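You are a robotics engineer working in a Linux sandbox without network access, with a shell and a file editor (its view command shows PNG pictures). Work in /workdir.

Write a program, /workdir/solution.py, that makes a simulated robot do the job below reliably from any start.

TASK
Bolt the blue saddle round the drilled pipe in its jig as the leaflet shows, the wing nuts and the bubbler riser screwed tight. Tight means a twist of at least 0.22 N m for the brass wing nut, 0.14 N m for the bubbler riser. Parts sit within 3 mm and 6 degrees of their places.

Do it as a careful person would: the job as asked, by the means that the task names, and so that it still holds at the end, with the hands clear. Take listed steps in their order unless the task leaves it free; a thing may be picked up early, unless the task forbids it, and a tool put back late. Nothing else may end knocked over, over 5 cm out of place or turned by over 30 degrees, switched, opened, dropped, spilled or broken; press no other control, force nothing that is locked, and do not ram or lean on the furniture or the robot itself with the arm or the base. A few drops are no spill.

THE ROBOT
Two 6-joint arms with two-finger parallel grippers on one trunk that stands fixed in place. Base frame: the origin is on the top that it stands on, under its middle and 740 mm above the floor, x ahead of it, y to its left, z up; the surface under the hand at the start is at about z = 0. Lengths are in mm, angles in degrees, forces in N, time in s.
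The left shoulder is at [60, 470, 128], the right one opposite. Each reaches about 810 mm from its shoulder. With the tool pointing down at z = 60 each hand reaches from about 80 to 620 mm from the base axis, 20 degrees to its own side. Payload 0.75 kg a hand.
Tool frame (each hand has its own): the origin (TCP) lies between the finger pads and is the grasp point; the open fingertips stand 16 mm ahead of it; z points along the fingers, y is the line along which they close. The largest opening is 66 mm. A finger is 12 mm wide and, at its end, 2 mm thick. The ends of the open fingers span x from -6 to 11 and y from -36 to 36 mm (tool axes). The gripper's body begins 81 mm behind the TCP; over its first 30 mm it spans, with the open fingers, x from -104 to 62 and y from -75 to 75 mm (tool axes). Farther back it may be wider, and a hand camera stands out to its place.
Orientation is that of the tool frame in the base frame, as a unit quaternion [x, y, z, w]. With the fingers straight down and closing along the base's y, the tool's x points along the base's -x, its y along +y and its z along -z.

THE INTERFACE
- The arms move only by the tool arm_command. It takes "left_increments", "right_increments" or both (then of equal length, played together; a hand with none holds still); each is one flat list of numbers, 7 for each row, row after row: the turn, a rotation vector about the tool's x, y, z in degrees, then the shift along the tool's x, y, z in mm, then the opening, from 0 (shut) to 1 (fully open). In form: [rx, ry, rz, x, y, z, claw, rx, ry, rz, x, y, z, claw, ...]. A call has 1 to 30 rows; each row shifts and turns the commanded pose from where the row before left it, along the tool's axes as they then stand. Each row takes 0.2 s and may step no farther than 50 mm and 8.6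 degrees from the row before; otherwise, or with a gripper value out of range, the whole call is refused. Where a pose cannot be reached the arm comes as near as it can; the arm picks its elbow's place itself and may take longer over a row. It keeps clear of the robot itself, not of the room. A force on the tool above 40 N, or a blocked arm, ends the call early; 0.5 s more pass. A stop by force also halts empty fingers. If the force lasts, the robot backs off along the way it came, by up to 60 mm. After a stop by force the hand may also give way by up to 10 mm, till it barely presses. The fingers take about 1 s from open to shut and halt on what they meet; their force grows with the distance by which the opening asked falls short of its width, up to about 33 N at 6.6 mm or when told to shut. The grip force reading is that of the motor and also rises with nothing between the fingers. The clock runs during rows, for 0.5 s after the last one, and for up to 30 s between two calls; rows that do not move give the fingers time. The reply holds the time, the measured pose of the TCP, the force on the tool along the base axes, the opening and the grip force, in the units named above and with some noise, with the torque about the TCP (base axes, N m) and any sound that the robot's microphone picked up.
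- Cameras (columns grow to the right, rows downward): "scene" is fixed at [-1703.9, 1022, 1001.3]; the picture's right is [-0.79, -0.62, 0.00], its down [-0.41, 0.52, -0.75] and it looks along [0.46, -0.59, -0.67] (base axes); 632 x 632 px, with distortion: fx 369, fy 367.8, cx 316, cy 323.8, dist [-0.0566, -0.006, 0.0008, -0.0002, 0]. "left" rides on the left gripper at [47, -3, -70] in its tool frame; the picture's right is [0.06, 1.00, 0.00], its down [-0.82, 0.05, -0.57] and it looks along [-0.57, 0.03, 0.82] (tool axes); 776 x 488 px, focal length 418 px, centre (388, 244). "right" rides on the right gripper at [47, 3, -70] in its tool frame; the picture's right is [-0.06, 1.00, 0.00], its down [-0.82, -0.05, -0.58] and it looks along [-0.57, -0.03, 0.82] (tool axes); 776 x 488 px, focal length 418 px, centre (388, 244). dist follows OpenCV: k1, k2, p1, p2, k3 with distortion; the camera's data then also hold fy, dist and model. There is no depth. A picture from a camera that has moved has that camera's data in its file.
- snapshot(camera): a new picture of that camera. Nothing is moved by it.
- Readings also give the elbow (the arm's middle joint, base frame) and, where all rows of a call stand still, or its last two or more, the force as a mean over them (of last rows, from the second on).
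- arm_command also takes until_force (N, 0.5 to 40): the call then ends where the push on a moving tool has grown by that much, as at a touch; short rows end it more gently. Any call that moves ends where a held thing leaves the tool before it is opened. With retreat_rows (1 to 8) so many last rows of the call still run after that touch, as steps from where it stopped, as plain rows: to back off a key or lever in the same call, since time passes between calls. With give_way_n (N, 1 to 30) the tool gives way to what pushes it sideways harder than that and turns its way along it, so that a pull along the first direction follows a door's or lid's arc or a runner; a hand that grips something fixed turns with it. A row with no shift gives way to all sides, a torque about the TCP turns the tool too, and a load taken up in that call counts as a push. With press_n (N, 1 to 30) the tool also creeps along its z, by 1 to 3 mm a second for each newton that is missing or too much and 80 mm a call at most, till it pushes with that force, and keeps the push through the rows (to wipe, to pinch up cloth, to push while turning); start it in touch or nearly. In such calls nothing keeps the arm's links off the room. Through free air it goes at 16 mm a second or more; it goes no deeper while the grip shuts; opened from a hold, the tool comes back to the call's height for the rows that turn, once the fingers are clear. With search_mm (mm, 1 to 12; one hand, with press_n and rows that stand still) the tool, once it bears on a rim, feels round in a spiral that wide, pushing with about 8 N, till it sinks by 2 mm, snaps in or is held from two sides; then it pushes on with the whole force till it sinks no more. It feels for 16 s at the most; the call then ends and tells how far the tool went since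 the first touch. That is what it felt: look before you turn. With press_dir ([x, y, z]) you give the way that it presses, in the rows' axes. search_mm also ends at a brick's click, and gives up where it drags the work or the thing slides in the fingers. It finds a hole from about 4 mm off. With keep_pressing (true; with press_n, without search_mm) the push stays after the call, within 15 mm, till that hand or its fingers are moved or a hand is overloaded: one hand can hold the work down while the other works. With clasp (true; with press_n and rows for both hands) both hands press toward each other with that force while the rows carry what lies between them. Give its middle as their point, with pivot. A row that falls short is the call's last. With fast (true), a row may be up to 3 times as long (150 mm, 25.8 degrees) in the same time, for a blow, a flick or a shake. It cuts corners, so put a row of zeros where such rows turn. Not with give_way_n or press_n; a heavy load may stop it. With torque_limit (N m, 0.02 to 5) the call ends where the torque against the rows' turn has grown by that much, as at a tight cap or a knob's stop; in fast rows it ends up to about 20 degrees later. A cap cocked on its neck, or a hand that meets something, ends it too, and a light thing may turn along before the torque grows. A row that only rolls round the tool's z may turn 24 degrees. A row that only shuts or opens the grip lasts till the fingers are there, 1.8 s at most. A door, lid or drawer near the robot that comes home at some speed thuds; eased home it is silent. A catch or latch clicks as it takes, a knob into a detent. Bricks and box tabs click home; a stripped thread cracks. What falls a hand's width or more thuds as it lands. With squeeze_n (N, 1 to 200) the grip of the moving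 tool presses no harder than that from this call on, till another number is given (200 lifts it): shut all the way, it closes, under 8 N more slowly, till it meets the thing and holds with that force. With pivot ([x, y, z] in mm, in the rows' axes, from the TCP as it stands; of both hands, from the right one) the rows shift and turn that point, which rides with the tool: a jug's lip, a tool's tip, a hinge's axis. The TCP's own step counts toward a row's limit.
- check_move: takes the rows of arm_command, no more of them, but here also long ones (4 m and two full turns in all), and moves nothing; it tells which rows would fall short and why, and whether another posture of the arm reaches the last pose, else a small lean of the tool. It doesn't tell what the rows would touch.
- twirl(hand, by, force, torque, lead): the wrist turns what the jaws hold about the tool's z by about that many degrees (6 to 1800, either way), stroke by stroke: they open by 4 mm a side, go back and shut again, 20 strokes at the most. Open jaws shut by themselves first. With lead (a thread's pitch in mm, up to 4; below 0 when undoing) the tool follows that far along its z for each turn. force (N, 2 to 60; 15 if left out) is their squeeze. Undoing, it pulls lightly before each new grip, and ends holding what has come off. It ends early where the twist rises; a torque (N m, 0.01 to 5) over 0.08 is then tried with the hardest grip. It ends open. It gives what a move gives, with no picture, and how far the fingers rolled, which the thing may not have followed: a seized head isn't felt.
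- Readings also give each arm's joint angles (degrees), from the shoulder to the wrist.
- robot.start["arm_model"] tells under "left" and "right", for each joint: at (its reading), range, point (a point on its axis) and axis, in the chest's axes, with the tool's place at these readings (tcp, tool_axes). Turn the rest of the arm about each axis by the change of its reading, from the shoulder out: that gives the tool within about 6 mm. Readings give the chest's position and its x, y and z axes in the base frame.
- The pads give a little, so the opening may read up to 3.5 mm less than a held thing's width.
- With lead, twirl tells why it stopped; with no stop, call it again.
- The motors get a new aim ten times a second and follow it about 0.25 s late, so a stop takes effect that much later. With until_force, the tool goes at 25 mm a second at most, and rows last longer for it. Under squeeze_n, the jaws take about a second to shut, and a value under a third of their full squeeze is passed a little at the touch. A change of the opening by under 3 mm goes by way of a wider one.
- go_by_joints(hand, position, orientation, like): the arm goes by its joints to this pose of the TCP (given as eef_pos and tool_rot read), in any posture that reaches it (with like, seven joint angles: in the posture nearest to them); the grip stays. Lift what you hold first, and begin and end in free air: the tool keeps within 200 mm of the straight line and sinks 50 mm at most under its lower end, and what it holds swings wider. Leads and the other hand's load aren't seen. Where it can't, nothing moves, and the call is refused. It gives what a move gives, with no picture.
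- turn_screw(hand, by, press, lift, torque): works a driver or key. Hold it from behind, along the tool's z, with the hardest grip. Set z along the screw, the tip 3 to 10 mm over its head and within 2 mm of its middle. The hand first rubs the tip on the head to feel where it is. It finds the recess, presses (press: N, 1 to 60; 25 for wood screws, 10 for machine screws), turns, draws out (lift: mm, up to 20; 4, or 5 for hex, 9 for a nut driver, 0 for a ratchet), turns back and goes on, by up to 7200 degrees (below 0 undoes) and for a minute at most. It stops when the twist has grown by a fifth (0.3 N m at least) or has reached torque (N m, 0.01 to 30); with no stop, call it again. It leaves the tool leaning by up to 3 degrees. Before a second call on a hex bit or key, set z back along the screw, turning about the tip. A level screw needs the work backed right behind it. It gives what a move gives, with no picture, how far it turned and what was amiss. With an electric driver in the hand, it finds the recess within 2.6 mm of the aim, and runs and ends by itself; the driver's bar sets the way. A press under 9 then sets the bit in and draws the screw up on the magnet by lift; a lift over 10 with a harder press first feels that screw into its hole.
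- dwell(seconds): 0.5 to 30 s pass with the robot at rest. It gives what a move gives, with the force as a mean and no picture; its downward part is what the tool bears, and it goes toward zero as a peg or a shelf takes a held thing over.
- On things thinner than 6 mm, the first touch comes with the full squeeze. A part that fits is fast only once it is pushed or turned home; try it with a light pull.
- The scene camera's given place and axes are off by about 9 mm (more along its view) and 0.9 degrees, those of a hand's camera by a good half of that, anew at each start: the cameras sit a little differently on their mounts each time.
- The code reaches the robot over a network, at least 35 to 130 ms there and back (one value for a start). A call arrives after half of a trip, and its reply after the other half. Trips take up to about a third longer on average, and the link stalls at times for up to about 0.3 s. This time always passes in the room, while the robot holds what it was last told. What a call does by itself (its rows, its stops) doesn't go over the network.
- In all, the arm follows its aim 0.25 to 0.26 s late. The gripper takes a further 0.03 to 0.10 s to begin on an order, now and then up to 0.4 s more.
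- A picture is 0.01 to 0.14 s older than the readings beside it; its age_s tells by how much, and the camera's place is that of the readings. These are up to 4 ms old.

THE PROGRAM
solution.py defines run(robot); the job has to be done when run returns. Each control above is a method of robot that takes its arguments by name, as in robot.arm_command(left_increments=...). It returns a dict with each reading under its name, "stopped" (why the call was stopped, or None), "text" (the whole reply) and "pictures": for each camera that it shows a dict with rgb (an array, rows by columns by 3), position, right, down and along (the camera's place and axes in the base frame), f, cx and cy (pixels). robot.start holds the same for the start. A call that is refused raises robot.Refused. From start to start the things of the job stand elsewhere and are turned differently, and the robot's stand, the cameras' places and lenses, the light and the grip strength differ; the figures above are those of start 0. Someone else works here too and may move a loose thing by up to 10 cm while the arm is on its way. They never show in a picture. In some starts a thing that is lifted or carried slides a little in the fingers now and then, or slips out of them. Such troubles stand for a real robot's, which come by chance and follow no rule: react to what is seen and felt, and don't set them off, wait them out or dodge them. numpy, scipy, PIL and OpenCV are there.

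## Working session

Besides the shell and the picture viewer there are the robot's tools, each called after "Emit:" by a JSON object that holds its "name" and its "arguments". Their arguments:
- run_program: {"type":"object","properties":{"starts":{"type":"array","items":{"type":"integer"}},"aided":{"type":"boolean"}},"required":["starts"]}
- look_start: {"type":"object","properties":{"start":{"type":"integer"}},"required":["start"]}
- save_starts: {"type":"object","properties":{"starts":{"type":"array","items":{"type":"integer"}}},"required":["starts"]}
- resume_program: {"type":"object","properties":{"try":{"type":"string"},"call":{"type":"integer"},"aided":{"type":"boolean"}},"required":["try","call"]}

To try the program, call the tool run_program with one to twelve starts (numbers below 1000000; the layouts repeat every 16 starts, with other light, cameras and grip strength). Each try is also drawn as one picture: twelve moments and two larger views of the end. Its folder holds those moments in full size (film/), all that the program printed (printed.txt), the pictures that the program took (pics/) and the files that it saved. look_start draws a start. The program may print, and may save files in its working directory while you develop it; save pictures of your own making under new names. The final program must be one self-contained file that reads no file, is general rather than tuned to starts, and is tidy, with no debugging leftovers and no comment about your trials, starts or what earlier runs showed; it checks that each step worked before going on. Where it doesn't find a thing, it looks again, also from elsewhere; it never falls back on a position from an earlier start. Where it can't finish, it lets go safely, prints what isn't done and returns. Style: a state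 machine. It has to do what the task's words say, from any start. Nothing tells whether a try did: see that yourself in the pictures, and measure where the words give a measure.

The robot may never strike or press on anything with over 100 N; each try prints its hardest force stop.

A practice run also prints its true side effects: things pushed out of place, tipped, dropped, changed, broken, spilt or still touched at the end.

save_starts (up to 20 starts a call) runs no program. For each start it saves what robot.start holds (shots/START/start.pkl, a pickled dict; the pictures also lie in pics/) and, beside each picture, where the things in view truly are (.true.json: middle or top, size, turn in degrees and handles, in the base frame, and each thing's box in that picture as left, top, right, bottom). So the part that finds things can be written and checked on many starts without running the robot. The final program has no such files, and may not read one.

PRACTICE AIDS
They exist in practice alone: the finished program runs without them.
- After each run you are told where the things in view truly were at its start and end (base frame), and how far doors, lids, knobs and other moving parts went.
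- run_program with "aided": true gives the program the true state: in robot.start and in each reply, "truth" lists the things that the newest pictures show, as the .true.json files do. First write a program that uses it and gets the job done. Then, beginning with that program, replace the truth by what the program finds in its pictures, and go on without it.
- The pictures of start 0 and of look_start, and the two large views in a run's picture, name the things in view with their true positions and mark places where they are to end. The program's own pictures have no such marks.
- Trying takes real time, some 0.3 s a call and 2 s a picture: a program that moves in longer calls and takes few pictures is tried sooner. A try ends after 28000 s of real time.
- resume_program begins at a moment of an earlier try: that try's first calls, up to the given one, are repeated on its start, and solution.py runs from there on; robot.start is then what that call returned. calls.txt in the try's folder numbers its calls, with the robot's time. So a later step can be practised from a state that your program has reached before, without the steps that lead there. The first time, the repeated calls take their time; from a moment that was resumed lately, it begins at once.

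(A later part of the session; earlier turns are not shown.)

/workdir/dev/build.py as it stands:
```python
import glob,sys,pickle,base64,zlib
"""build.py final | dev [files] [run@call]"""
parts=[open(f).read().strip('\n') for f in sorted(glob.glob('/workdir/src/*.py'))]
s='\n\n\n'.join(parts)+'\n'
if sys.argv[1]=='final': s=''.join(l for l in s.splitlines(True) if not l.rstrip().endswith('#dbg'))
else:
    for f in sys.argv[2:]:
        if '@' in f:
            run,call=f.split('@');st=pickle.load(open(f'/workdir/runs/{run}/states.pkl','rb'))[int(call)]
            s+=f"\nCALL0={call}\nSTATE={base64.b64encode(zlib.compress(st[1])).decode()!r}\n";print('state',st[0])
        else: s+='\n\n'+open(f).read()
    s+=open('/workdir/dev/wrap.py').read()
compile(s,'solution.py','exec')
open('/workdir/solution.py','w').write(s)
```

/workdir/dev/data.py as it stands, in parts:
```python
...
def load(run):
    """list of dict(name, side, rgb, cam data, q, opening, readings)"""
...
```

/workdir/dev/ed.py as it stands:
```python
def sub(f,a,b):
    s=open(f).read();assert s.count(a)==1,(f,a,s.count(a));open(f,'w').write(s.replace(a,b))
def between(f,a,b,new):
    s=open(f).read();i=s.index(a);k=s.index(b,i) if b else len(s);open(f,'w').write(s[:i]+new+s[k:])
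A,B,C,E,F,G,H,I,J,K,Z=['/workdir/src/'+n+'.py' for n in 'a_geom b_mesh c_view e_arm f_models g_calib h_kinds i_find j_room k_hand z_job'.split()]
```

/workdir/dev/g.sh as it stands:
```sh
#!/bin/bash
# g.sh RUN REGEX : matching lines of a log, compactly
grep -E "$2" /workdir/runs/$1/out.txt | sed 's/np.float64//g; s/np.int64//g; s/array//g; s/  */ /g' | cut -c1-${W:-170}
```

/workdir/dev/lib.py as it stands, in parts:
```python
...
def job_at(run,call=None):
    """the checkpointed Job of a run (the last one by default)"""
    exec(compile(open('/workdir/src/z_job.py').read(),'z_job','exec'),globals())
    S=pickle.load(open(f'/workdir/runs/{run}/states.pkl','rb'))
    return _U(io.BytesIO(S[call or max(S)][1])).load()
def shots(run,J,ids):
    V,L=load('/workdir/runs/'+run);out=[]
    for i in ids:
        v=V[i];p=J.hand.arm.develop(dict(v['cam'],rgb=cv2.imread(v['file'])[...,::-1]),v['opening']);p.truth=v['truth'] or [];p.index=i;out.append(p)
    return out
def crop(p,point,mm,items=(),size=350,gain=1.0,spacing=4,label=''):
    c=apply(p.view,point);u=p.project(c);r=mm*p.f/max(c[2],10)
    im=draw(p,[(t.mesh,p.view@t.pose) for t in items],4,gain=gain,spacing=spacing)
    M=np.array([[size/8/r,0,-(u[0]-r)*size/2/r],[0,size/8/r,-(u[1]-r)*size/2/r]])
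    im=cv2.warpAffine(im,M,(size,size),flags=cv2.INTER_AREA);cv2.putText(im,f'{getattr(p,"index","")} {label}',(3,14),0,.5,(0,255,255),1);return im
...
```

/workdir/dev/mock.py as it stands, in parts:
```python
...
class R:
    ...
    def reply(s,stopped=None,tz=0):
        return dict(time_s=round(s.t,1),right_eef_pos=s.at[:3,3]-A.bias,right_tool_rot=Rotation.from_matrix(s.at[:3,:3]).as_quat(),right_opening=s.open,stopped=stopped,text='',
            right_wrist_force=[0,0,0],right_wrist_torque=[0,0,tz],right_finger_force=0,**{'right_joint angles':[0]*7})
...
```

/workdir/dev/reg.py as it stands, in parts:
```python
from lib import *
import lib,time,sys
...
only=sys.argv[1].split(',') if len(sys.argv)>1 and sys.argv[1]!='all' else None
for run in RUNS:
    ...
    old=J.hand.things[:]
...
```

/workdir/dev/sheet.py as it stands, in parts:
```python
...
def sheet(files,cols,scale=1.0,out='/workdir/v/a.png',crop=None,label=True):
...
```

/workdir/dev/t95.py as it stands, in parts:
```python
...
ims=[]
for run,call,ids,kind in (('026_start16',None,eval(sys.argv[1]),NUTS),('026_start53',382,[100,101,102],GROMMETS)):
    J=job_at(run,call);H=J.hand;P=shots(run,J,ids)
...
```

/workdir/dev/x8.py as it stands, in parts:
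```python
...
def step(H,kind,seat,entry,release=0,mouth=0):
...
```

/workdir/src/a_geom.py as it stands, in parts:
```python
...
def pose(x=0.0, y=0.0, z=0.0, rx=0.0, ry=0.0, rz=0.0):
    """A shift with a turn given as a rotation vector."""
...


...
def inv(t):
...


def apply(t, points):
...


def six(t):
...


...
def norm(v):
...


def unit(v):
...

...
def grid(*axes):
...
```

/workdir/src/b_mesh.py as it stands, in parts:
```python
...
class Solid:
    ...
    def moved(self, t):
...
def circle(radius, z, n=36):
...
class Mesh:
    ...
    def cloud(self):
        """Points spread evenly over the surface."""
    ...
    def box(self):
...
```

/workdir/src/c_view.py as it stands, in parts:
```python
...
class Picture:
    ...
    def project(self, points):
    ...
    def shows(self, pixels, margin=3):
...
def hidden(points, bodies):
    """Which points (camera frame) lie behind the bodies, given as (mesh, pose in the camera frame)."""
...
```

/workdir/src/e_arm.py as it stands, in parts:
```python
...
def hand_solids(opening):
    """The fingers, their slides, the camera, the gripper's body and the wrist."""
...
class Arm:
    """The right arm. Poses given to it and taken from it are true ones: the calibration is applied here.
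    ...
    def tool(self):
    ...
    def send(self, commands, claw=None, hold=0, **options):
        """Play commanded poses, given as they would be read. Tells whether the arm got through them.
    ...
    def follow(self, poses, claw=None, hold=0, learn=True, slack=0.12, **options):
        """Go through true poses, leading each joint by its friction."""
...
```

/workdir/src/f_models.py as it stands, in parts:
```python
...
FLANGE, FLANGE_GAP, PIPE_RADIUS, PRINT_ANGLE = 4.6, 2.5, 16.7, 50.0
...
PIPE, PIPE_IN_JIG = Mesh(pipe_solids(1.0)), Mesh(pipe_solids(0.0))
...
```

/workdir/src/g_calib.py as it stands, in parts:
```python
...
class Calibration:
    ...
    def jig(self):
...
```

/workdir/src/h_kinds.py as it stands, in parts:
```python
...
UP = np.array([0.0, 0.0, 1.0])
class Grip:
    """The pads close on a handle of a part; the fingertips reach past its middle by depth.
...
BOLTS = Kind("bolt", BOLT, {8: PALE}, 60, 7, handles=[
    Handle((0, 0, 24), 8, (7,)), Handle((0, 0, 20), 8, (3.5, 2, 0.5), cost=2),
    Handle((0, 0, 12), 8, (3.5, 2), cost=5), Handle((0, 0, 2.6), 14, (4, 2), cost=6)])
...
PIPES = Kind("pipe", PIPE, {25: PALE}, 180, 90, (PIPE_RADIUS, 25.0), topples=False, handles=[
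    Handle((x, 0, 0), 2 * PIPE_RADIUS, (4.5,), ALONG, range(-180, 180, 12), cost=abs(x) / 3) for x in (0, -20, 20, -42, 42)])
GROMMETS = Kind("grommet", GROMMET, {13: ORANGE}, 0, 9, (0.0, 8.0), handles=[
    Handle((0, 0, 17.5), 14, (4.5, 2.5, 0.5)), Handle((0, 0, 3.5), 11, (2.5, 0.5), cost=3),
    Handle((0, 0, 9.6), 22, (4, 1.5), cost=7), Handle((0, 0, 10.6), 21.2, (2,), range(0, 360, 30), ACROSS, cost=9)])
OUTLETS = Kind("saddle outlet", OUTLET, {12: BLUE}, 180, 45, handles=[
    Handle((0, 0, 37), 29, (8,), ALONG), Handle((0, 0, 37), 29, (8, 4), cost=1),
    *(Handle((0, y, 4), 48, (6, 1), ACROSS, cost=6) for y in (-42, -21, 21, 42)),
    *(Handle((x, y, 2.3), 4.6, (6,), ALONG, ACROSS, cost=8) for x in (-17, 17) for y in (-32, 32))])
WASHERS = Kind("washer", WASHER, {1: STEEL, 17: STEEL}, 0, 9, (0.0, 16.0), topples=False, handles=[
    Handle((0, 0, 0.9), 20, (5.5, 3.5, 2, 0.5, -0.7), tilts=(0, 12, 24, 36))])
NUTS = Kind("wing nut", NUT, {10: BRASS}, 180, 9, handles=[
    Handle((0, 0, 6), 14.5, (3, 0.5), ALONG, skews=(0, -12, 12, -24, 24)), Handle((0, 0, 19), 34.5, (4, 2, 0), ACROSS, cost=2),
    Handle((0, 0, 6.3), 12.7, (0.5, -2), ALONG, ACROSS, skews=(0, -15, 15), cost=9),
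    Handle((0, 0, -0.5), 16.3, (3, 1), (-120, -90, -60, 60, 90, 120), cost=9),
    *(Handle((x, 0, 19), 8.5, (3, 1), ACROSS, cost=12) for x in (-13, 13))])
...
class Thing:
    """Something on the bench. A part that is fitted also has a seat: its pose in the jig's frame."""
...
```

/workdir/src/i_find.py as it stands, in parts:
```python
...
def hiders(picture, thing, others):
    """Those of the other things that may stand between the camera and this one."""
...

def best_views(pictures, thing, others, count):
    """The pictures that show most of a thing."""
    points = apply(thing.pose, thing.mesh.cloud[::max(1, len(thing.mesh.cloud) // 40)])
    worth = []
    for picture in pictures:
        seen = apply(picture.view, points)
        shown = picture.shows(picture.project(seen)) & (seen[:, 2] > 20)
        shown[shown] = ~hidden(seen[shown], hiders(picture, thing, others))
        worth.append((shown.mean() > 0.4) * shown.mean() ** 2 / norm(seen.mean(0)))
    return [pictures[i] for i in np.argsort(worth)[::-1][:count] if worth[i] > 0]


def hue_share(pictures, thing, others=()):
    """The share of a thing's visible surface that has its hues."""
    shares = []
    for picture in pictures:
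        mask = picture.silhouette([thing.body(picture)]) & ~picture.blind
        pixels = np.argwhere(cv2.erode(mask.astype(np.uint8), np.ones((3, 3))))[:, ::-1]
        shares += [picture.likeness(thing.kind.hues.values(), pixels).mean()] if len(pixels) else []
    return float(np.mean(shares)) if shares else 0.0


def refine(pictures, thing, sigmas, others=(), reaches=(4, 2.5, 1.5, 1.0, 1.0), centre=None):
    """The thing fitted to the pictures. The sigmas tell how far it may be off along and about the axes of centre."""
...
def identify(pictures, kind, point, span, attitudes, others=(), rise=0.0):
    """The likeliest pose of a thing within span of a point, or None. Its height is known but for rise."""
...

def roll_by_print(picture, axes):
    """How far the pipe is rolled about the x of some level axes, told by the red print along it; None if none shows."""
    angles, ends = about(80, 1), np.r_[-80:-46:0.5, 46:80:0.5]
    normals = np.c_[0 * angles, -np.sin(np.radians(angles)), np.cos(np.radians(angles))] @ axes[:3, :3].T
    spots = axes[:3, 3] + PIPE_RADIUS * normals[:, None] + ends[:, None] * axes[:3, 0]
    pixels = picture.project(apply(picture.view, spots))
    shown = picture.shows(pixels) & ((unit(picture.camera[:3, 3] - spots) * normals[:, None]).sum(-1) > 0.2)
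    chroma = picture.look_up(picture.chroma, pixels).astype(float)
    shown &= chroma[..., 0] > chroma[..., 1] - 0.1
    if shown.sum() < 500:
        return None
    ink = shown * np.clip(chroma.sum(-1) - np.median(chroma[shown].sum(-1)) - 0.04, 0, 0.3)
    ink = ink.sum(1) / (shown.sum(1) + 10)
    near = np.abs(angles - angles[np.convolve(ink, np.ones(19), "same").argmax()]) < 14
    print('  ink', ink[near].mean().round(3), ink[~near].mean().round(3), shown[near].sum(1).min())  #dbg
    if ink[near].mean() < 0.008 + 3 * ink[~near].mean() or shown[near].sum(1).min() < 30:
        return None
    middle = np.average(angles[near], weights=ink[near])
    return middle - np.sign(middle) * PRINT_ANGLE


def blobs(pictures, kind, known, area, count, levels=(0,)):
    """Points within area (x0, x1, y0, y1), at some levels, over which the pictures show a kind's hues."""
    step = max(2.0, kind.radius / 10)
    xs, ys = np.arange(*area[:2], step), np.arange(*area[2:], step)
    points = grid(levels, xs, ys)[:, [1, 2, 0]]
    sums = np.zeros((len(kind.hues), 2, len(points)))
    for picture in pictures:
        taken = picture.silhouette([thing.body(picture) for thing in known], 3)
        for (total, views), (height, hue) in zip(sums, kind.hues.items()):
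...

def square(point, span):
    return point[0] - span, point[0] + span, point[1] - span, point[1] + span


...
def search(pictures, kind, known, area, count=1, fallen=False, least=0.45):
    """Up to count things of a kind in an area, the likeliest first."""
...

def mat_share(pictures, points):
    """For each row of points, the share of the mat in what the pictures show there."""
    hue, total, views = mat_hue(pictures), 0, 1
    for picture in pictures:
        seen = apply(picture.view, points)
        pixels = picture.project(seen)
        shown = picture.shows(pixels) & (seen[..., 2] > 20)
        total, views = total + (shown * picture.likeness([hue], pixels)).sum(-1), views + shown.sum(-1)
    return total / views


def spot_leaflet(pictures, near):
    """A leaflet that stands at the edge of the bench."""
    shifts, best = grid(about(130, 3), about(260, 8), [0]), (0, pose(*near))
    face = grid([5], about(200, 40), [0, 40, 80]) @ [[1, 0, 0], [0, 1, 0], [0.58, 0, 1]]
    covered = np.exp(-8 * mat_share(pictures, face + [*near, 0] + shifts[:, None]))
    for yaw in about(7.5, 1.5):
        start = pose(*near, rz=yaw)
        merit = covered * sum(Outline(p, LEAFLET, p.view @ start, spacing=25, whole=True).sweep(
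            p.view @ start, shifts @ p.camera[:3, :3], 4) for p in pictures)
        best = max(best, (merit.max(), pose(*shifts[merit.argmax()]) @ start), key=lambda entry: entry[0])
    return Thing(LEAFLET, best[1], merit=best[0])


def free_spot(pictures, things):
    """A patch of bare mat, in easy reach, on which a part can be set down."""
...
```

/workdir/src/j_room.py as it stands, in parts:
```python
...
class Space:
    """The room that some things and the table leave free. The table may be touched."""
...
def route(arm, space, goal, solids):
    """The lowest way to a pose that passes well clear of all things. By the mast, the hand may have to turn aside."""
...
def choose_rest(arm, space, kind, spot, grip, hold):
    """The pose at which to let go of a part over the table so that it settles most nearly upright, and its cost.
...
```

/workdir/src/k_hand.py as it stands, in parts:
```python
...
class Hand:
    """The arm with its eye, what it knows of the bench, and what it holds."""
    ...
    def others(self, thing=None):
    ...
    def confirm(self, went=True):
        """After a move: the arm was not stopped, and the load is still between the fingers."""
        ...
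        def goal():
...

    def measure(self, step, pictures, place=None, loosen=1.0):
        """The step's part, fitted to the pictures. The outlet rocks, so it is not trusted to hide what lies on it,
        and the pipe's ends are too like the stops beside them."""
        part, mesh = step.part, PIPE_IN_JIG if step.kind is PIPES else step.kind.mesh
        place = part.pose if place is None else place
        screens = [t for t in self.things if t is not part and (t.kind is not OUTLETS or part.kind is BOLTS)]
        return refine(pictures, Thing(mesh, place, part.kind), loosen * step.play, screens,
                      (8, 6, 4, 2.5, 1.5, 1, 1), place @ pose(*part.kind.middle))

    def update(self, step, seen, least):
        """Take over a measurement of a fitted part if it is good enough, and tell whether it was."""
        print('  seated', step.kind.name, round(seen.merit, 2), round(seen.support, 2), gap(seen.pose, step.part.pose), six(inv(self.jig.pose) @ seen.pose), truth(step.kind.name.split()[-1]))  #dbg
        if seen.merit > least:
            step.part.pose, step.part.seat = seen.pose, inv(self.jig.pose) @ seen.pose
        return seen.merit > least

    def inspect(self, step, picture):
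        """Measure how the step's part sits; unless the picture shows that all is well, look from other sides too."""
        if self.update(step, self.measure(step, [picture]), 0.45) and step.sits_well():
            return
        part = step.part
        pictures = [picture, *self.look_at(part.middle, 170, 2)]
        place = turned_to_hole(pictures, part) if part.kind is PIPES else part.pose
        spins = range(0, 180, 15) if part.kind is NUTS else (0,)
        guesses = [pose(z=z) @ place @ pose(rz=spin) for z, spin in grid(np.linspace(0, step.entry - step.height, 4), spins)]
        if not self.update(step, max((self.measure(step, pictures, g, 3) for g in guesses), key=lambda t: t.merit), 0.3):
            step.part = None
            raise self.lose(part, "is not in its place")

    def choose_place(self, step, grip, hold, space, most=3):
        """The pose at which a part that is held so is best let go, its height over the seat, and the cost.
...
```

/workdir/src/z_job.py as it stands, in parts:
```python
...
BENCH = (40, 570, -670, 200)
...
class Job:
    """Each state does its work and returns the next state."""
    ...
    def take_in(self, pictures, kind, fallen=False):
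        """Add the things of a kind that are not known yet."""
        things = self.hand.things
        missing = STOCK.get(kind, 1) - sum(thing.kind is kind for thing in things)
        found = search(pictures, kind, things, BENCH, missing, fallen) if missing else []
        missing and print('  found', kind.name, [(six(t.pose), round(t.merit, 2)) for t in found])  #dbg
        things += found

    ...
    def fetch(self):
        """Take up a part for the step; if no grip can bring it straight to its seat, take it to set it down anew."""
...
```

```bash
cd /workdir/dev; sed -i "s/('026_start16',None,/('026_start16',516,/" t95.py; python3 t95.py '[98,99,100]'
```

```text
[ 353. -160.    0.] 4 [ 346.9 -151.8   40.5   90.    90.9  -50.3] 0.22 0.18 False 1.5
[ 351. -140.    0.] 4 [ 352.1 -138.7   22.3   53.8 -105.4 -103. ] 0.2 0.43 False 0.8
[ 351. -104.    0.] 4 [ 354.1 -104.9   23.3  -54.6   36.2   81. ] 0.16 0.34 False 0.6
[ 353. -178.    0.] 4 [ 352.  -173.7   38.5 -147.7 -101.1    3.8] 0.26 0.32 True 0.2
[ 349. -222.    0.] 4 [ 356.8 -221.2   -2.8    0.    -0.    90. ] 0.14 0.3 True 0.7
[351. -78.   0.] 4 [354.2 -90.6  23.7 -55.7  34.4  81.4] 0.19 0.28 False 0.6
[ 351. -122.    0.] 4 [ 350.9 -127.3   24.5  -48.    44.2   65. ] 0.18 0.36 False 0.6
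[ 349. -290.    0.] 4 [ 348.9 -281.3   21.6   48.3   42.8  -95.1] 0.22 0.36 False 0.4
[ 349. -248.    0.] 4 [ 356.3 -243.8    0.2    0.     0.    85.9] 0.17 0.36 True 0.6
[ 245. -126.    0.] 4 [ 234.7 -135.9   24.5   64.7   81.6   67.1] 0.15 0.28 False 0.4
[ 322. -187.   66.] 5 [ 322.2 -183.5   57.9   23.4  -58.8   80.7] 0.72 0.46 False 3.3
[ 316. -197.   90.] 5 [ 325.  -187.9   77.3   13.3  -92.    71.5] 0.24 0.28 False 3.6
[ 324. -279.   90.] 5 [ 322.2 -272.5  104.6   71.  -106.6   89.7] 0.4 0.36 False 1.1
27.780255794525146
[ 324. -104.    0.] 4 [323.7 -98.1  30.7  38.2 130.5 -80.9] 0.22 0.2 True 0.2
[ 280. -286.    0.] 4 [ 271.3 -292.1   20.7  -29.1   51.5  -42. ] 0.21 0.14 True 0.2
[ 352. -164.    0.] 4 [ 352.7 -166.6   20.9  -28.    53.1  -43.8] 0.17 0.04 False 0.1
[ 254. -124.    0.] 4 [ 236.4 -120.3   29.8  -52.1  103.7  -34.8] 0.12 0.11 False 0.4
[ 286. -246.    0.] 4 [ 283.7 -244.4   30.3 -102.3   46.5   17.5] 0.15 0.12 False 0.3
[ 288. -156.    0.] 4 [ 285.1 -173.2   20.7  -57.5   13.7   43.8] 0.14 0.15 False 0.1
[ 258. -164.    0.] 4 [ 257.2 -157.4   20.7   17.    69.6 -119.5] 0.14 0.11 False 0.2
[ 254. -148.    0.] 4 [ 236.  -146.2   29.5  -53.   102.9  -33.1] 0.12 0.08 False 0.3
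[ 326. -122.    0.] 4 [ 321.9 -123.5   20.6  -51.3   24.8   21.4] 0.19 0.21 True 0.1
[ 352. -220.    0.] 4 [ 351.2 -220.2   21.1  -58.7   16.1   39.8] 0.17 0.03 True 0.3
[ 303. -185.   69.] 5 [ 302.5 -185.5   63.4    0.1    5.9    3. ] 0.78 0.81 False 1.6
[ 295. -193.   93.] 5 [ 301.3 -184.7   88.9  165.4    1.1    7.4] 0.37 0.72 False 1.0
9.311100006103516
```

View /workdir/v/a.png

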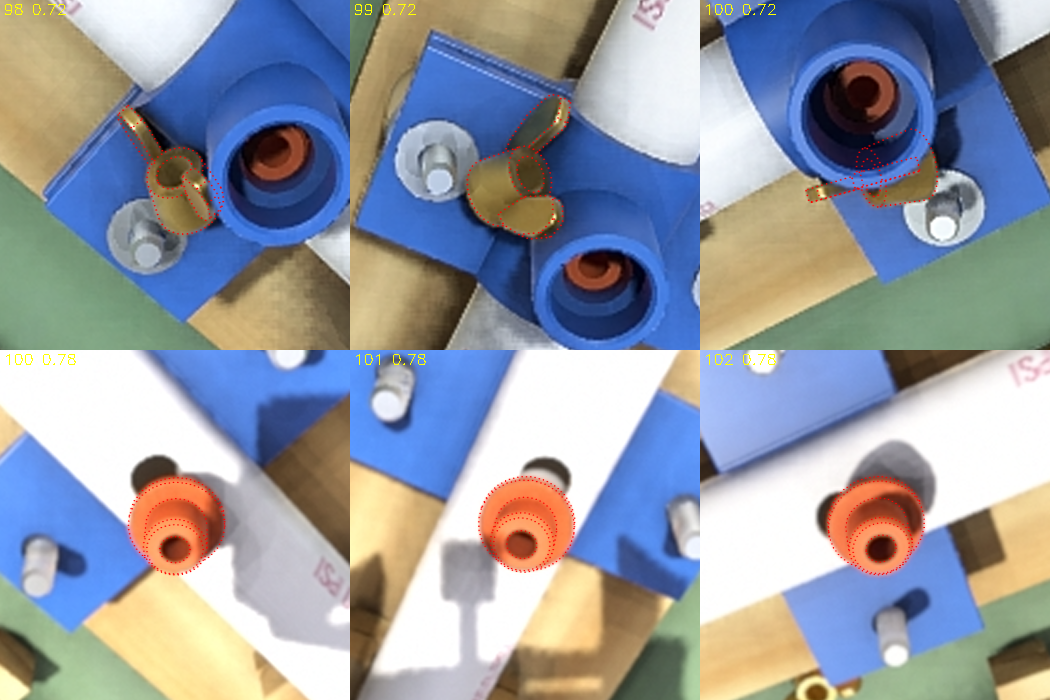

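```bash
cd /workdir/dev; python3 - <<'E'
from ed import *
between(K,'    def measure(self','    def update(','''    def screens(self, part):
        """What may hide a fitted part. The outlet rocks, so it is not trusted to hide what lies on it."""
        return [t for t in self.things if t is not part and (t.kind is not OUTLETS or part.kind is BOLTS)]

    def measure(self, step, pictures, place=None, loosen=1.0):
        """The step's part, fitted to the pictures. The pipe's ends are left out: they are too like the stops beside them."""
        part, mesh = step.part, PIPE_IN_JIG if step.kind is PIPES else step.kind.mesh
        place = part.pose if place is None else place
        return refine(pictures, Thing(mesh, place, part.kind), loosen * step.play, self.screens(part),
                      (8, 6, 4, 2.5, 1.5, 1, 1), place @ pose(*part.kind.middle))

''')
sub(K,'''        guesses = [pose(z=z) @ place @ pose(rz=spin) for z, spin in grid(np.linspace(0, step.entry - step.height, 4), spins)]
''','''        guesses = [pose(z=z) @ place @ pose(rz=spin) for z, spin in grid(np.linspace(0, step.entry - step.height, 4), spins)]
        anyhow = part.kind.small and identify(pictures, part.kind, part.middle, 6, part.kind.tumbled, self.screens(part), 8)
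        guesses += [anyhow.pose] if anyhow else []
''')
E
cat > t96.py <<'E'
from lib import *
import lib,time
Arm.allows=lambda *a:True
for run,call,ids,kind in (('026_start16',516,[98,99,100],NUTS),('026_start53',382,[100,101,102],GROMMETS)):
    J=job_at(run,call);H=J.hand;H.tried=[];P=shots(run,J,ids)
    H.things=[t for t in H.things if not (t.kind is kind and t.seat is None)]
    for t in H.things:
        if t.kind: t.kind=getattr(lib,[k for k,v in vars(lib).items() if isinstance(v,Kind) and v.name==t.kind.name][0])
    F=search(P,kind,H.things,square(H.jig.pose[:2,3],30),1,True,.3);H.things+=F
    J.overview=shots(run,J,range(13));J.last_seen={};J.step=next(s for s in J.steps if not s.part)
    H.pick=lambda t,g:print('pick',g.point,g.depth,g.angles)
    t0=time.time();print(J.fetch().__name__,time.time()-t0)
# washer held deep: rest and seat
for run,call,g,dz in (('028_start36',388,(5.5,255,24),2.3),('028_start32',300,(5.5,255,24),1.5),('028_start69',465,(3.5,240,24),4)):
    J=job_at(run,call);H=J.hand;step=next(s for s in J.steps if not s.part);J.overview=shots(run,J,range(13))
    grip=Grip(WASHERS.handles[0],*g);hold=grip.hold@pose(z=dz);sp=Space([t for t in H.things if t.kind is not WASHERS or t.seat is not None])
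    print(run,H.choose_place(step,grip,hold,sp,6)[1:])
    pl,c=choose_rest(H.arm,sp,WASHERS,free_spot(J.overview,H.things),grip,hold);print('  rest',six(pl),c)
E
python3 t96.py; python3 reg.py all 025_start26 028_start69 028_start32 | cut -c1-150
```

```text
  grip wing nut inf None
  grip wing nut 32.8 (array([-13.,   0.,  19.]), array([ 2.5,  0. , 15. ]), (np.int64(-90), np.int64(54), np.int64(0), np.int64(0)))
pick [-13.   0.  19.] 1 (np.int64(-90), np.int64(54), np.int64(0), np.int64(0))
set_down 2.2355403900146484
  grip grommet 0.1 (array([ 0. ,  0. , 17.5]), array([ 2.5,  0. , 11.5]), (np.int64(45), np.int64(0), np.int64(0), np.int64(0)))
pick [ 0.   0.  17.5] 4.5 (np.int64(45), np.int64(0), np.int64(0), np.int64(0))
fit 0.8653228282928467
028_start36 (np.int64(8), np.float64(10.496932199887624))
  rest [  74.69 -190.35    6.22   -2.03   -3.52  149.96] 10.350814534202412
028_start32 (np.int64(8), np.float64(10.683054628373565))
  rest [ 334.89 -416.54    5.34   -2.03   -3.52  149.96] 9.693246009345051
028_start69 (np.int64(7), np.float64(7.861071781210843))
  rest [ 316.85 -510.67    5.98   -3.14   -1.81  119.97] 10.25286058798833
# 025_start26 20
  hole 0.56 [ 0.  0.  0.  2.  0. -0.]
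   pipe [([430.8, -344.8, 24.4, 95.9], 0.86, 0.83)] 4.5
   saddle outlet [([192.4, -482.7, -0.3, -0.5], 0.79, 0.85)] 1.0
   lower saddle half [([188.6, -110.2, -0.9, 114.3], 0.81, 0.94)] 1.0
   washer board [([298.0, -2.2, -0.6, -89.6], 0.87, 0.85)] 2.1
   bubbler riser [([204.2, -296.4, -0.1, 2.3], 0.79, 0.81)] 1.6
   grommet [([316.8, -115.1, -0.4, -0.6], 0.73, 0.89)] 1.0
   wing nut [([161.7, -350.7, -1.0, 139.0], 0.79, 0.71), ([298.0, -506.3, -0.4, 83.5], 0.78, 0.64)] 1.4
   bolt [([395.9, -132.2, -0.7, 56.2], 0.66, 0.82), ([158.9, 70.0, -0.8, 26.2], 0.63, 0.85)] 5.0
   washer [([297.4, -1.7, 15.0, 0.2], 0.84, 0.56), ([242.2, -2.4, 15.3, -0.3], 0.77, 0.66)] 1.4
# 028_start69 20
  hole 0.56 [ 0.  0.  0.  2.  0. -0.]
   pipe [([422.3, -101.0, 23.9, 88.2], 0.89, 0.89)] 1.6
   saddle outlet [([109.6, -265.1, -0.6, 24.0], 0.75, 0.88)] 1.3
   lower saddle half [([162.2, -42.1, -0.9, -0.3], 0.87, 0.91)] 0.4
   washer board [([344.0, 99.7, -1.2, -93.7], 0.89, 0.76)] 0.8
   bubbler riser [([449.4, -435.9, -0.1, 2.9], 0.75, 0.69)] 1.1
   grommet [([74.6, -600.9, 7.7, 0.1], 0.47, 0.59)] 2.4
   wing nut [([374.6, -231.5, -1.0, 97.4], 0.84, 0.64), ([343.9, -358.6, -0.4, 22.8], 0.83, 0.69)] 0.9
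   bolt [([180.9, -184.1, -1.1, -11.1], 0.8, 0.72), ([294.4, 40.5, -1.5, 54.8], 0.67, 0.68)] 1.9
   washer [([288.6, 103.0, 15.4, -0.6], 0.82, 0.67), ([343.7, 99.5, 15.0, -0.6], 0.75, 0.66)] 0.9
# 028_start32 20
  hole 0.64 [ 0.  0.  0. -4. -0. -0.]
   pipe [([465.8, -121.9, 17.0, 90.2], 0.92, 0.85)] 1.7
   saddle outlet [([211.6, -446.2, -0.2, 105.2], 0.81, 0.88)] 2.0
   lower saddle half [([90.2, -144.2, -1.2, 149.7], 0.82, 0.94)] 0.4
   washer board [([369.2, 124.2, -1.1, -89.6], 0.91, 0.8)] 0.9
   bubbler riser [([434.2, -501.9, 0.4, -0.1], 0.68, 0.79)] 1.9
   grommet [([141.0, 137.3, -0.6, 1.8], 0.8, 0.76)] 0.8
   wing nut [([331.3, -548.9, 0.1, 142.3], 0.89, 0.64), ([166.8, -262.7, -0.7, 31.0], 0.84, 0.76)] 1.0
   bolt [([325.2, 8.1, -1.2, 33.0], 0.74, 0.74), ([255.3, 170.9, -0.2, 42.1], 0.65, 0.75)] 2.4
   washer [([314.2, 124.0, 14.8, 0.9], 0.82, 0.71), ([369.3, 124.0, 15.1, -0.4], 0.77, 0.68)] 1.0
```

```bash
cd /workdir/dev; W=140 ./g.sh 028_start69 'grommet|pick' | sed -n '1,2p;11,24p'; for r in 024_start37 026_start53; do echo $r; W=140 ./g.sh $r 'hint grom|found grom' | head -14; done; grep -h "^  found" ../runs/02[3-8]*/out.txt | sed 's/np.float64//g' | grep -oE '\(0\.[0-9]+\)' | sort | uniq -c | head -24 | tr '\n' ' '
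```

```text
 found grommet [(([ 74.62, -600.86, 7.74, -0. , 0. , 0.15]), (0.47))]
 pick 16 True 0.77 0.81 [-0.11 0.16 -0.12 0.14 0.02 -3.41]
>> fetch grommet 264.2
 grip grommet 2.4 (([ 0. , 0. , 17.5]), ([ 2.5, 0. , 11.5]), ((270), (24), (0), (0)))
 pick 16 True 0.21 0.21 [-1.04 -1.64 0.25 -0.03 -0.13 -1.31]
TROUBLE the grommet is not where it was
>> recover grommet 272.8
>> choose grommet 275.4
== choose grommet @ call 194 shot 49
>> fetch grommet 275.4
>> find grommet 275.4
 hint grommet [ 159.85 -744.28 15.87 -111.82 44.81 20.87] 119 0.43 0.49
 found grommet []
 hint grommet [ 186.28 -744.3 16.67 -110.86 51.2 29.62] 120 0.43 0.46
 found grommet []
 hint grommet [ 436.82 93.44 14.68 -101.27 50.54 14.48] 113 0.52 0.72
024_start37
 found grommet []
 found grommet [(([433.68, 103.42, 3.8 , -16.79, 50.37, -36.68]), (0.79))]
 hint grommet [ 317.83 -510.41 20.29 -167.58 -38.19 -13.09] 168 0.64 0.7
 found grommet []
 hint grommet [ 318.74 -509.27 20.34 -175.14 -33.54 -1.52] 178 0.61 0.69
 found grommet []
 hint grommet [ 75.37 -602.56 7.67 -0. -0.01 -0.27] 0 0.56 0.39
 found grommet []
 hint grommet [410.9 167.51 14.55 -68. 92.99 -19.27] 114 0.43 0.46
 found grommet []
 hint grommet [353.62 190.24 14.45 -98.07 -74.69 57.23] 114 0.4 0.43
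 found grommet []
 hint grommet [352.91 152.2 3.7 -46.15 12.23 39.59] 47 0.37 0.38
 found grommet []
026_start53
 found grommet [(([ 74.59, -595.09, 7.69, 0. , 0. , -0.5 ]), (0.45))]
 hint grommet [ 447.89 101.71 18.22 -130.35 -64.16 61.32] 129 0.54 0.84
 found grommet [(([432.39, 104.75, 2.78, -26.17, 50.07, -52.25]), 54, (0.62))]
 hint grommet [ 76.6 -600.04 15.42 59.86 127.85 -88.2 ] 115 0.56 0.45
 found grommet [(([432.39, 104.75, 2.78, -26.17, 50.07, -52.25]), 54, (0.62))]
 hint grommet [422.97 183.04 14.1 48.11 135.31 -97.26] 112 0.38 0.34
 found grommet [(([432.39, 104.75, 2.78, -26.17, 50.07, -52.25]), 54, (0.62))]
 hint grommet [ 353.41 182.6 14.43 -115.65 -67.17 80.83] 114 0.32 0.33
 found grommet [(([432.39, 104.75, 2.78, -26.17, 50.07, -52.25]), 54, (0.62))]
 hint grommet [ 329.59 -510.8 2.49 -53.41 -31.11 108.57] 52 0.75 0.81
 found grommet [(([ 329.41, -510.95, 2.72, -59.04, -26.71, 118.42]), 53, (0.77))]
 hint grommet [ 77.2 -614.06 4.47 -44.49 16.88 47.65] 46 0.6 0.49
 found grommet []
 hint grommet [348.59 181.19 14.41 27.05 128.31 -76.5 ] 114 0.34 0.43
      2 (0.45)       2 (0.47)       7 (0.5)       4 (0.51)       3 (0.53)       7 (0.54)       3 (0.55)       3 (0.56)       1 (0.57)       4 (0.58)       3 (0.59)       3 (0.6)       3 (0.61)       8 (0.62)       5 (0.63)       3 (0.64)       4 (0.65)       3 (0.66)       6 (0.67)       3 (0.68)       6 (0.7)       4 (0.71)       9 (0.72)       8 (0.73) 
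```

```bash
cd /workdir/dev; python3 - <<'E'
from ed import *
sub(Z,"found = search(pictures, kind, things, BENCH, missing, fallen) if missing else []","found = search(pictures, kind, things, BENCH, missing, fallen, 0.55) if missing else []")
E
awk '/== choose grommet @ call 445/{f=1} /choose washer/{f=0} f' ../runs/028_start34/out.txt | sed 's/np.float64//g; s/np.int64//g; s/array//g; s/  */ /g' | cut -c1-135 | grep -v -E '^ (pick|settled|at|ink|seated bolt|load|shut)|^>> (choose|rec|rev)' | head -70; for r in 57 34 36 32 69 46; do echo -n "$r: "; grep -E '^  gate|^>> fit' ../runs/028_start$r/out.txt | awk '{if($1==">>") printf " %s:",substr($3,1,4); else printf "+"}'; echo; done
```

```text
== choose grommet @ call 445 shot 94
>> check pipe 592.0
 seated pipe 0.93 0.93 [-0.92 -0.73 1.02 0.28 -4.42 -0.16] [-0.93 -1.23 48.62 -3.31 -3.63 89.86] []
== choose grommet @ call 446 shot 95
>> fetch grommet 592.0
 grip grommet 0.0 (([ 0. , 0. , 17.5]), ([ 2.5, 0. , 11.5]), ((285), (0), (0), (0)))
>> fit grommet 611.6
 seated pipe 0.88 0.88 [-0.27 0.87 -0.12 -0.18 -0.05 0.13] [-1.19 -0.36 48.51 -3.48 -3.53 89.99] []
 gate 8.5 (0, 0) [-0. -0.] jig 0.8819557474940231 [-0.01 0.11 10.26 0.08 0.13 -0.44]
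 gate 2.5 (0, 0) [-0. -0.] jig 0.8751430782505398 [ 0.51 0.57 4.44 -0.26 0.35 -0.16]
>> check grommet 640.7
 seated grommet 0.72 0.72 [ 0.4 1.37 -0.08 0.08 2.68 0.01] [ -2.07 1. 55.72 2.87 1.49 119.63] []
 seated grommet 0.76 0.76 [ 0.03 0.21 -0.77 -0.11 0.51 0.53] [ -2.03 1.21 54.95 3.34 1.93 120.15] []
TROUBLE the grommet sits badly
== choose grommet @ call 490 shot 105
>> check pipe 654.8
 seated pipe 0.88 0.88 [ 0.45 -0.79 0.48 0.05 5.04 -0.12] [-0.75 -1.16 48.99 0.58 0.32 89.92] []
== choose grommet @ call 491 shot 106
>> fetch grommet 654.8
 grip grommet 0.1 (([ 0. , 0. , 17.5]), ([ 2.5, 0. , 11.5]), ((345), (0), (0), (0)))
>> fit grommet 672.6
 seated pipe 0.88 0.88 [-0.49 1.15 -0.52 -0.47 -4.72 -0.01] [-1.22 -0.01 48.47 -3.55 -2.96 89.87] []
 gate 8.5 (0, 0) [-0. 0.] jig 0.874759224047748 [ 0.71 0.33 10.94 -0.06 -0.16 0. ]
 gate 2.5 (0, 0) [-0. 0.] jig 0.8724174776615904 [ 0.09 0.37 4.39 0.04 0.05 -0.27]
>> check grommet 719.9
 seated grommet 0.74 0.74 [ 0.32 0.85 -0.17 0.17 2.31 0.1 ] [-2.1 0.95 55.63 1.4 1.99 59.96] []
== choose saddle outlet @ call 539 shot 114
>> true_pipe saddle outlet 719.9
 roll 0.2490928204022751 -0.005439997937401131 0.95 []
== choose saddle outlet @ call 542 shot 115
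>> fetch saddle outlet 725.0
 grip saddle outlet 0.0 (([ 0., 0., 37.]), ([2.5, 0. , 8. ]), ((0), (0), (0), (0)))
TROUBLE the saddle outlet is not where it was
== choose saddle outlet @ call 548 shot 116
>> fetch saddle outlet 735.0
>> find saddle outlet 735.0
 hint saddle outlet [ 172.62 -350.06 -0.54 0.19 0.13 112.61] 0 0.72 0.6
 found saddle outlet [(([ 172.5 , -349.91, -0.53, -0.08, 0. , 112.56]), 0, (0.73))]
>> fetch saddle outlet 765.6
 grip saddle outlet 0.6 (([ 0., 0., 37.]), ([2.5, 0. , 8. ]), ((0), (12), (0), (0)))
>> fit saddle outlet 783.1
 slid? 0.18 0.26 [-10.06 -1.78 3.67 3.49 -16.5 0.62]
 slid? 0.23 0.57 [ -8.54 -0.49 4.46 0.95 -14.21 -0.81]
 gate 16.9 (0, 0) 0 jig 0.7116531090427958 [ 0.09 0.57 19.53 0.12 0.02 -0.43]
 gate 7 (0, 0) [-1.2 0.92] jig 0.7032867383826128 [-0.98 1.09 8.84 0.04 -0.23 0.09]
>> check saddle outlet 823.1
 seated saddle outlet 0.6 0.6 [-0.87 0.51 -0.2 0.03 0.22 -0.11] [-0.86 0.53 49.1 0.2 0.15 90.1 ] []
57:  bolt:+ bolt:+ lowe:+ pipe: pipe:+ grom:++ sadd:++ wash:+ wash:+ wing:+ wing:+ bubb:+++
34:  bolt:+ bolt:+ lowe:+ pipe:+ grom:+++++ grom:++++++++ grom:++ grom:++ grom:++ sadd:++ wash:+ wash:+ wing:++ wing:+ bubb:+
36:  bolt:+ bolt:+ lowe: lowe:+ pipe:+ grom:++ sadd:+++++ wash:+ wash:
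32:  bolt:+ bolt:+ lowe:+ pipe:+ grom:++ sadd:++ wash:+ wash:
69:  bolt:+ bolt:+ lowe:+ pipe:+ grom:++ sadd: sadd:++ wash:
46:  bolt:+ bolt:+ lowe:+ pipe:+ grom:++ sadd:++ wash:+ wash:+ wing:+ wing:+ bubb:+
```

```bash
cd /workdir/dev; cat > t97.py <<'E'
from lib import *
import lib
for run in ('025_start26','025_start28','025_start30','026_start16','026_start53','028_start32','028_start34','028_start46','028_start69'):
    S=pickle.load(open(f'/workdir/runs/{run}/states.pkl','rb'));call=min(c for c in S if 'grommet' in S[c][0]);J=job_at(run,call);H=J.hand
    F=pickle.load(open(f'/workdir/runs/{run}/fits.pkl','rb'))
    step=J.steps[3];out=[]
    fs=[(pp,m,ps) for n,pp,m,ps in F if n=='pipe' and len(pp)==1 and norm(ps[:2,3]-H.jig.pose[:2,3])<5 and ps[2,3]<50]
    for pp,m,ps in fs[1:3]:
        p=shots(run,J,[pp[0][0]])[0];p.view=pp[0][1]@inv(ps);p.camera=inv(p.view);start=p.camera@pp[0][2]
        for mesh in (PIPE,PIPE_IN_JIG):
            t=refine([p],Thing(mesh,start,PIPES),step.play,H.screens(step.part),(8,6,4,2.5,1.5,1,1),start)
            out.append(apply(inv(H.jig.pose)@t.pose,16.7*UP).round(2))
    print(run,*out)
E
python3 t97.py
```

```text
025_start26 [ 1.85  0.07 63.57] [ 1.79  0.07 63.77] [ 1.61 -0.38 64.41] [ 1.52 -0.05 64.39]
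025_start28 [ 1.95 -0.14 63.85] [ 1.93 -0.17 63.93] [ 1.01 -1.19 63.98] [ 0.8  -0.07 63.99]
025_start30 [-0.05 -0.27 64.3 ] [-0.11 -0.25 64.27] [-0.22 -0.3  64.25] [-0.25 -0.33 64.34]
026_start16 [-0.12  1.12 64.26] [-0.11  1.12 64.25] [-0.2   0.95 64.19] [-0.22 -0.03 64.16]
026_start53 [ 0.52  0.99 64.06] [ 0.34  1.48 64.05] [ 0.6   1.1  64.08] [ 0.61  1.09 64.23]
028_start32 [-1.26 -0.65 64.32] [-1.3  -0.65 64.33] [-0.93 -1.28 64.05] [-1.02  0.07 64.04]
028_start34 [-0.29  1.55 64.95] [-0.12  1.01 64.86] [ 0.98 -0.33 64.85] [ 0.87 -0.35 64.79]
028_start46 [ 1.15 -1.46 64.26] [ 1.15 -1.44 64.22] [ 0.86 -1.31 64.21] [ 0.84 -1.34 64.28]
028_start69 [-0.09 -0.12 63.98] [ 0.44 -1.15 63.92] [ 1.37  0.   64.21] [ 1.4   0.11 64.2 ]
```

```bash
cd /workdir/dev; cat > t97.py <<'E'
from lib import *
import lib
ims=[]
for run in ('025_start26','025_start28','025_start30','026_start16','026_start53','028_start32','028_start34','028_start46','028_start69'):
    S=pickle.load(open(f'/workdir/runs/{run}/states.pkl','rb'));call=min(c for c in S if 'grommet' in S[c][0]);J=job_at(run,call);H=J.hand
    shot=int([l for l in open(f'/workdir/runs/{run}/out.txt') if l.startswith('== choose grommet')][0].split()[-1])
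    F=pickle.load(open(f'/workdir/runs/{run}/fits.pkl','rb'))
    step=J.steps[3];out=[]
    fs=[(pp,m,ps) for n,pp,m,ps in F if n=='pipe' and len(pp)==1 and pp[0][0]>=shot-1]
    for pp,m,ps in fs[:2]:
        p=shots(run,J,[pp[0][0]])[0];p.view=pp[0][1]@inv(ps);p.camera=inv(p.view);start=p.camera@pp[0][2]
        for mesh in (PIPE,PIPE_IN_JIG):
            t=refine([p],Thing(mesh,start,PIPES),step.play,H.screens(step.part),(8,6,4,2.5,1.5,1,1),start)
            out.append(apply(inv(H.jig.pose)@t.pose,16.7*UP).round(2))
        if run[-2:] in('28','16','32','69'): ims.append(crop(p,apply(t.pose,16.7*UP),25,[t],300,spacing=2,label=run))
    print(run,*out)
sheet(ims,4,1)
E
python3 t97.py
```

```text
025_start26 [ 1.54 -0.13 64.02] [ 1.55 -0.12 63.98] [ 1.85  0.07 63.57] [ 1.79  0.07 63.77]
025_start28 [ 2.02 -0.09 63.9 ] [ 2.01 -0.06 63.87] [ 1.95 -0.14 63.85] [ 1.93 -0.17 63.93]
025_start30 [-0.05 -0.27 64.3 ] [-0.11 -0.25 64.27] [-0.22 -0.3  64.25] [-0.25 -0.33 64.34]
026_start16 [ 0.19  0.84 64.03] [ 0.17  0.82 64.05] [-0.12  1.12 64.26] [-0.11  1.12 64.25]
026_start53 [ 1.21 -0.59 64.02] [ 1.23 -0.55 63.97] [ 0.52  0.99 64.06] [ 0.34  1.48 64.05]
028_start32 [-0.77 -0.23 64.14] [-0.78 -0.23 64.15] [-1.26 -0.65 64.32] [-1.3  -0.65 64.33]
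028_start34 [ 0.01  0.62 64.69] [-0.03  0.65 64.65] [-0.29  1.55 64.95] [-0.12  1.01 64.86]
028_start46 [ 1.15 -1.46 64.26] [ 1.15 -1.44 64.22] [ 0.86 -1.31 64.21] [ 0.84 -1.34 64.28]
028_start69 [ 0.88 -0.08 64.03] [ 0.89 -0.05 64.03] [-0.09 -0.12 63.98] [ 0.44 -1.15 63.92]
```

View /workdir/v/a.png

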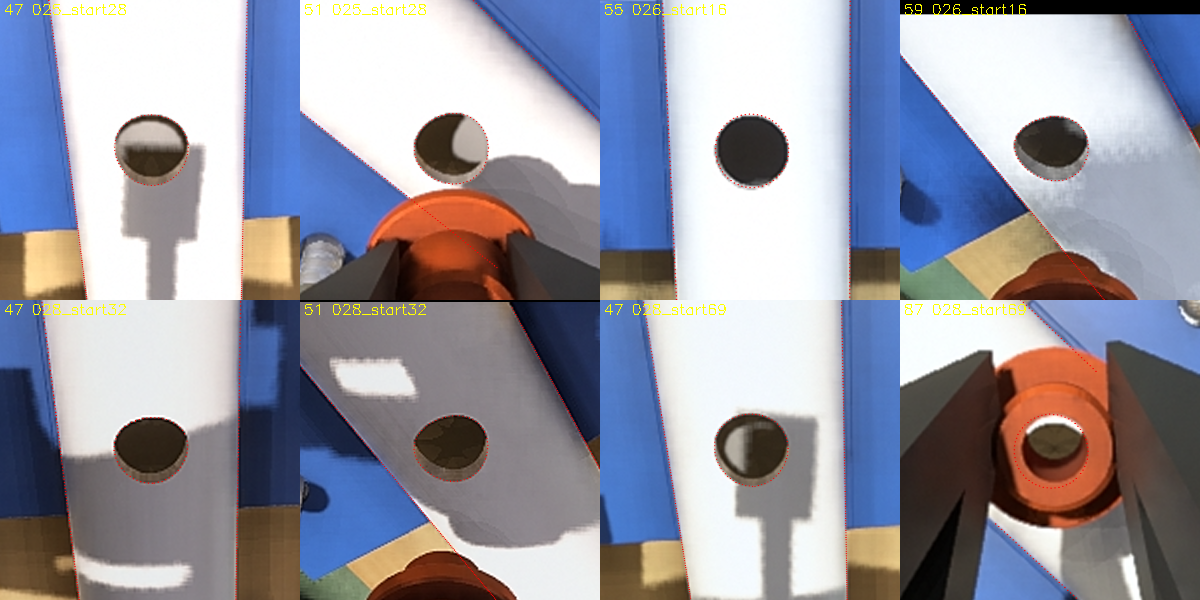

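```bash
cd /workdir/dev; cp ../keep/src_028/f_models.py ../src/f_models.py; python3 - <<'E'
from ed import *
between(K,'    def measure(self','    def update(','''    def measure(self, step, pictures, place=None, loosen=1.0):
        """The step's part, fitted to the pictures. Only its hole tells how the pipe is rolled and how far along it lies."""
        part, screens, play = step.part, self.screens(step.part), loosen * step.play
        place = part.pose if place is None else place
        rim = apply(place, circle(7, PIPE_RADIUS, 12))
        if part.kind is PIPES and max(shown(picture, rim, part, screens).mean() for picture in pictures) < 0.7:
            play = play * [0.01, 1, 1, 0.01, 1, 1]
        return refine(pictures, Thing(part.mesh, place, part.kind), play, screens, (8, 6, 4, 2.5, 1.5, 1, 1),
                      place @ pose(*part.kind.middle))

''')
between(I,'def best_views(','def hue_share(','''def shown(picture, points, thing, others):
    """Which points of a thing are in the picture and not behind other things."""
    seen = apply(picture.view, points)
    free = picture.shows(picture.project(seen)) & (seen[:, 2] > 20)
    free[free] = ~hidden(seen[free], hiders(picture, thing, others))
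    return free


def best_views(pictures, thing, others, count):
    """The pictures that show most of a thing."""
    points = apply(thing.pose, thing.mesh.cloud[::max(1, len(thing.mesh.cloud) // 40)])
    shares = np.array([shown(picture, points, thing, others).mean() for picture in pictures])
    worth = (shares > 0.4) * shares ** 2 / [norm(picture.camera[:3, 3] - points.mean(0)) for picture in pictures]
    return [pictures[i] for i in np.argsort(worth)[::-1][:count] if worth[i] > 0]


''')
s=open(I).read()
s=s.replace("""    shown = picture.shows(pixels) & ((unit(picture.camera""","""    bare = picture.shows(pixels) & ((unit(picture.camera""")
a=s.index('def roll_by_print');b=s.index('def blobs')
s=s[:a]+s[a:b].replace('shown','bare')+s[b:]
a=s.index('def blobs');b=s.index('def square')
s=s[:a]+s[a:b].replace('shown','free')+s[b:]
a=s.index('def mat_share');b=s.index('def spot_leaflet')
s=s[:a]+s[a:b].replace('shown','free')+s[b:]
open(I,'w').write(s)
E
grep -n "shown\|bare" ../src/i_find.py | cut -c1-140
cat > drop.py <<'E'
_travel=Hand.travel
DROP=dict(rng=None,plan={})
def _travel2(s,goal,claw=None):
    if s.load and DROP['plan'].get(s.load.kind.name) and norm(goal[:2,3]-s.jig.pose[:2,3])<90 and norm(goal[:2,3]-s.arm.tool[:2,3])>60:
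        DROP['plan'][s.load.kind.name]-=1
        arm=s.arm;solids=hand_solids(round(arm.opening))+[s.load.mesh.box.moved(s.hold)]
        way=route(arm,Space(s.others()),goal,solids);k=int(DROP['rng'].uniform(.45,.95)*len(way))
        print('TESTDROP',s.load.kind.name,k,len(way),way[k][:3,3])
        arm.follow(way[:k],None,fast=True);arm.follow(way[k:k+1],arm.opening+8,fast=True,hold=1);arm.send([],0,hold=2);s.confirm()
    return _travel(s,goal,claw)
Hand.travel=_travel2
def body(robot):
    global PATIENCE
    PATIENCE=14
    DROP['rng']=rng=np.random.default_rng(int(abs(sum(robot.start['right_eef_pos']))*10))
    for n in rng.choice(['washer','washer','wing nut','bolt','grommet','bubbler riser'],2,replace=False): DROP['plan'][str(n)]=1
    print(DROP['plan'])
    job=Job(robot);_t=job.tighten
    def tighten():
        if job.step.passes==0 and job.hand.arm.reply['time_s']>(680 if job.step.kind is NUTS else 1100) and not any(s.passes for s in job.steps if s.kind is job.step.kind):
            job.step.tight=True;print('SKIP');return job.choose
        return _t()
    job.tighten=tighten
    job.run(job.park_left)
E
cd ..; python3 dev/mock.py 020_start3 42 2>&1 | tail -3; python3 dev/build.py dev dev/drop.py
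```

```text
10:def shown(picture, points, thing, others):
21:    shares = np.array([shown(picture, points, thing, others).mean() for picture in pictures])
116:    bare = picture.shows(pixels) & ((unit(picture.camera[:3, 3] - spots) * normals[:, None]).sum(-1) > 0.2)
118:    bare &= chroma[..., 0] > chroma[..., 1] - 0.1
119:    if bare.sum() < 500:
121:    ink = bare * np.clip(chroma.sum(-1) - np.median(chroma[bare].sum(-1)) - 0.04, 0, 0.3)
122:    ink = ink.sum(1) / (bare.sum(1) + 10)
124:    print('  ink', ink[near].mean().round(3), ink[~near].mean().round(3), bare[near].sum(1).min())  #dbg
125:    if ink[near].mean() < 0.008 + 3 * ink[~near].mean() or bare[near].sum(1).min() < 30:
238:    """A patch of bare mat, in easy reach, on which a part can be set down."""
241:    bare = mat_share(pictures, spots[:, None] + np.concatenate([circle(radius, 0, 12) for radius in (20, 45, 70)]))
242:    return spots[(np.minimum(room, 130) + 200 * bare - np.abs(norm(spots[:, :2] - SHOULDER[:2]) - 350) / 5).argmax()]
>> finish None 609.6
Done: the saddle is bolted round the pipe; the wing nuts and the riser are tight.
334 92 10.58575963973999
```

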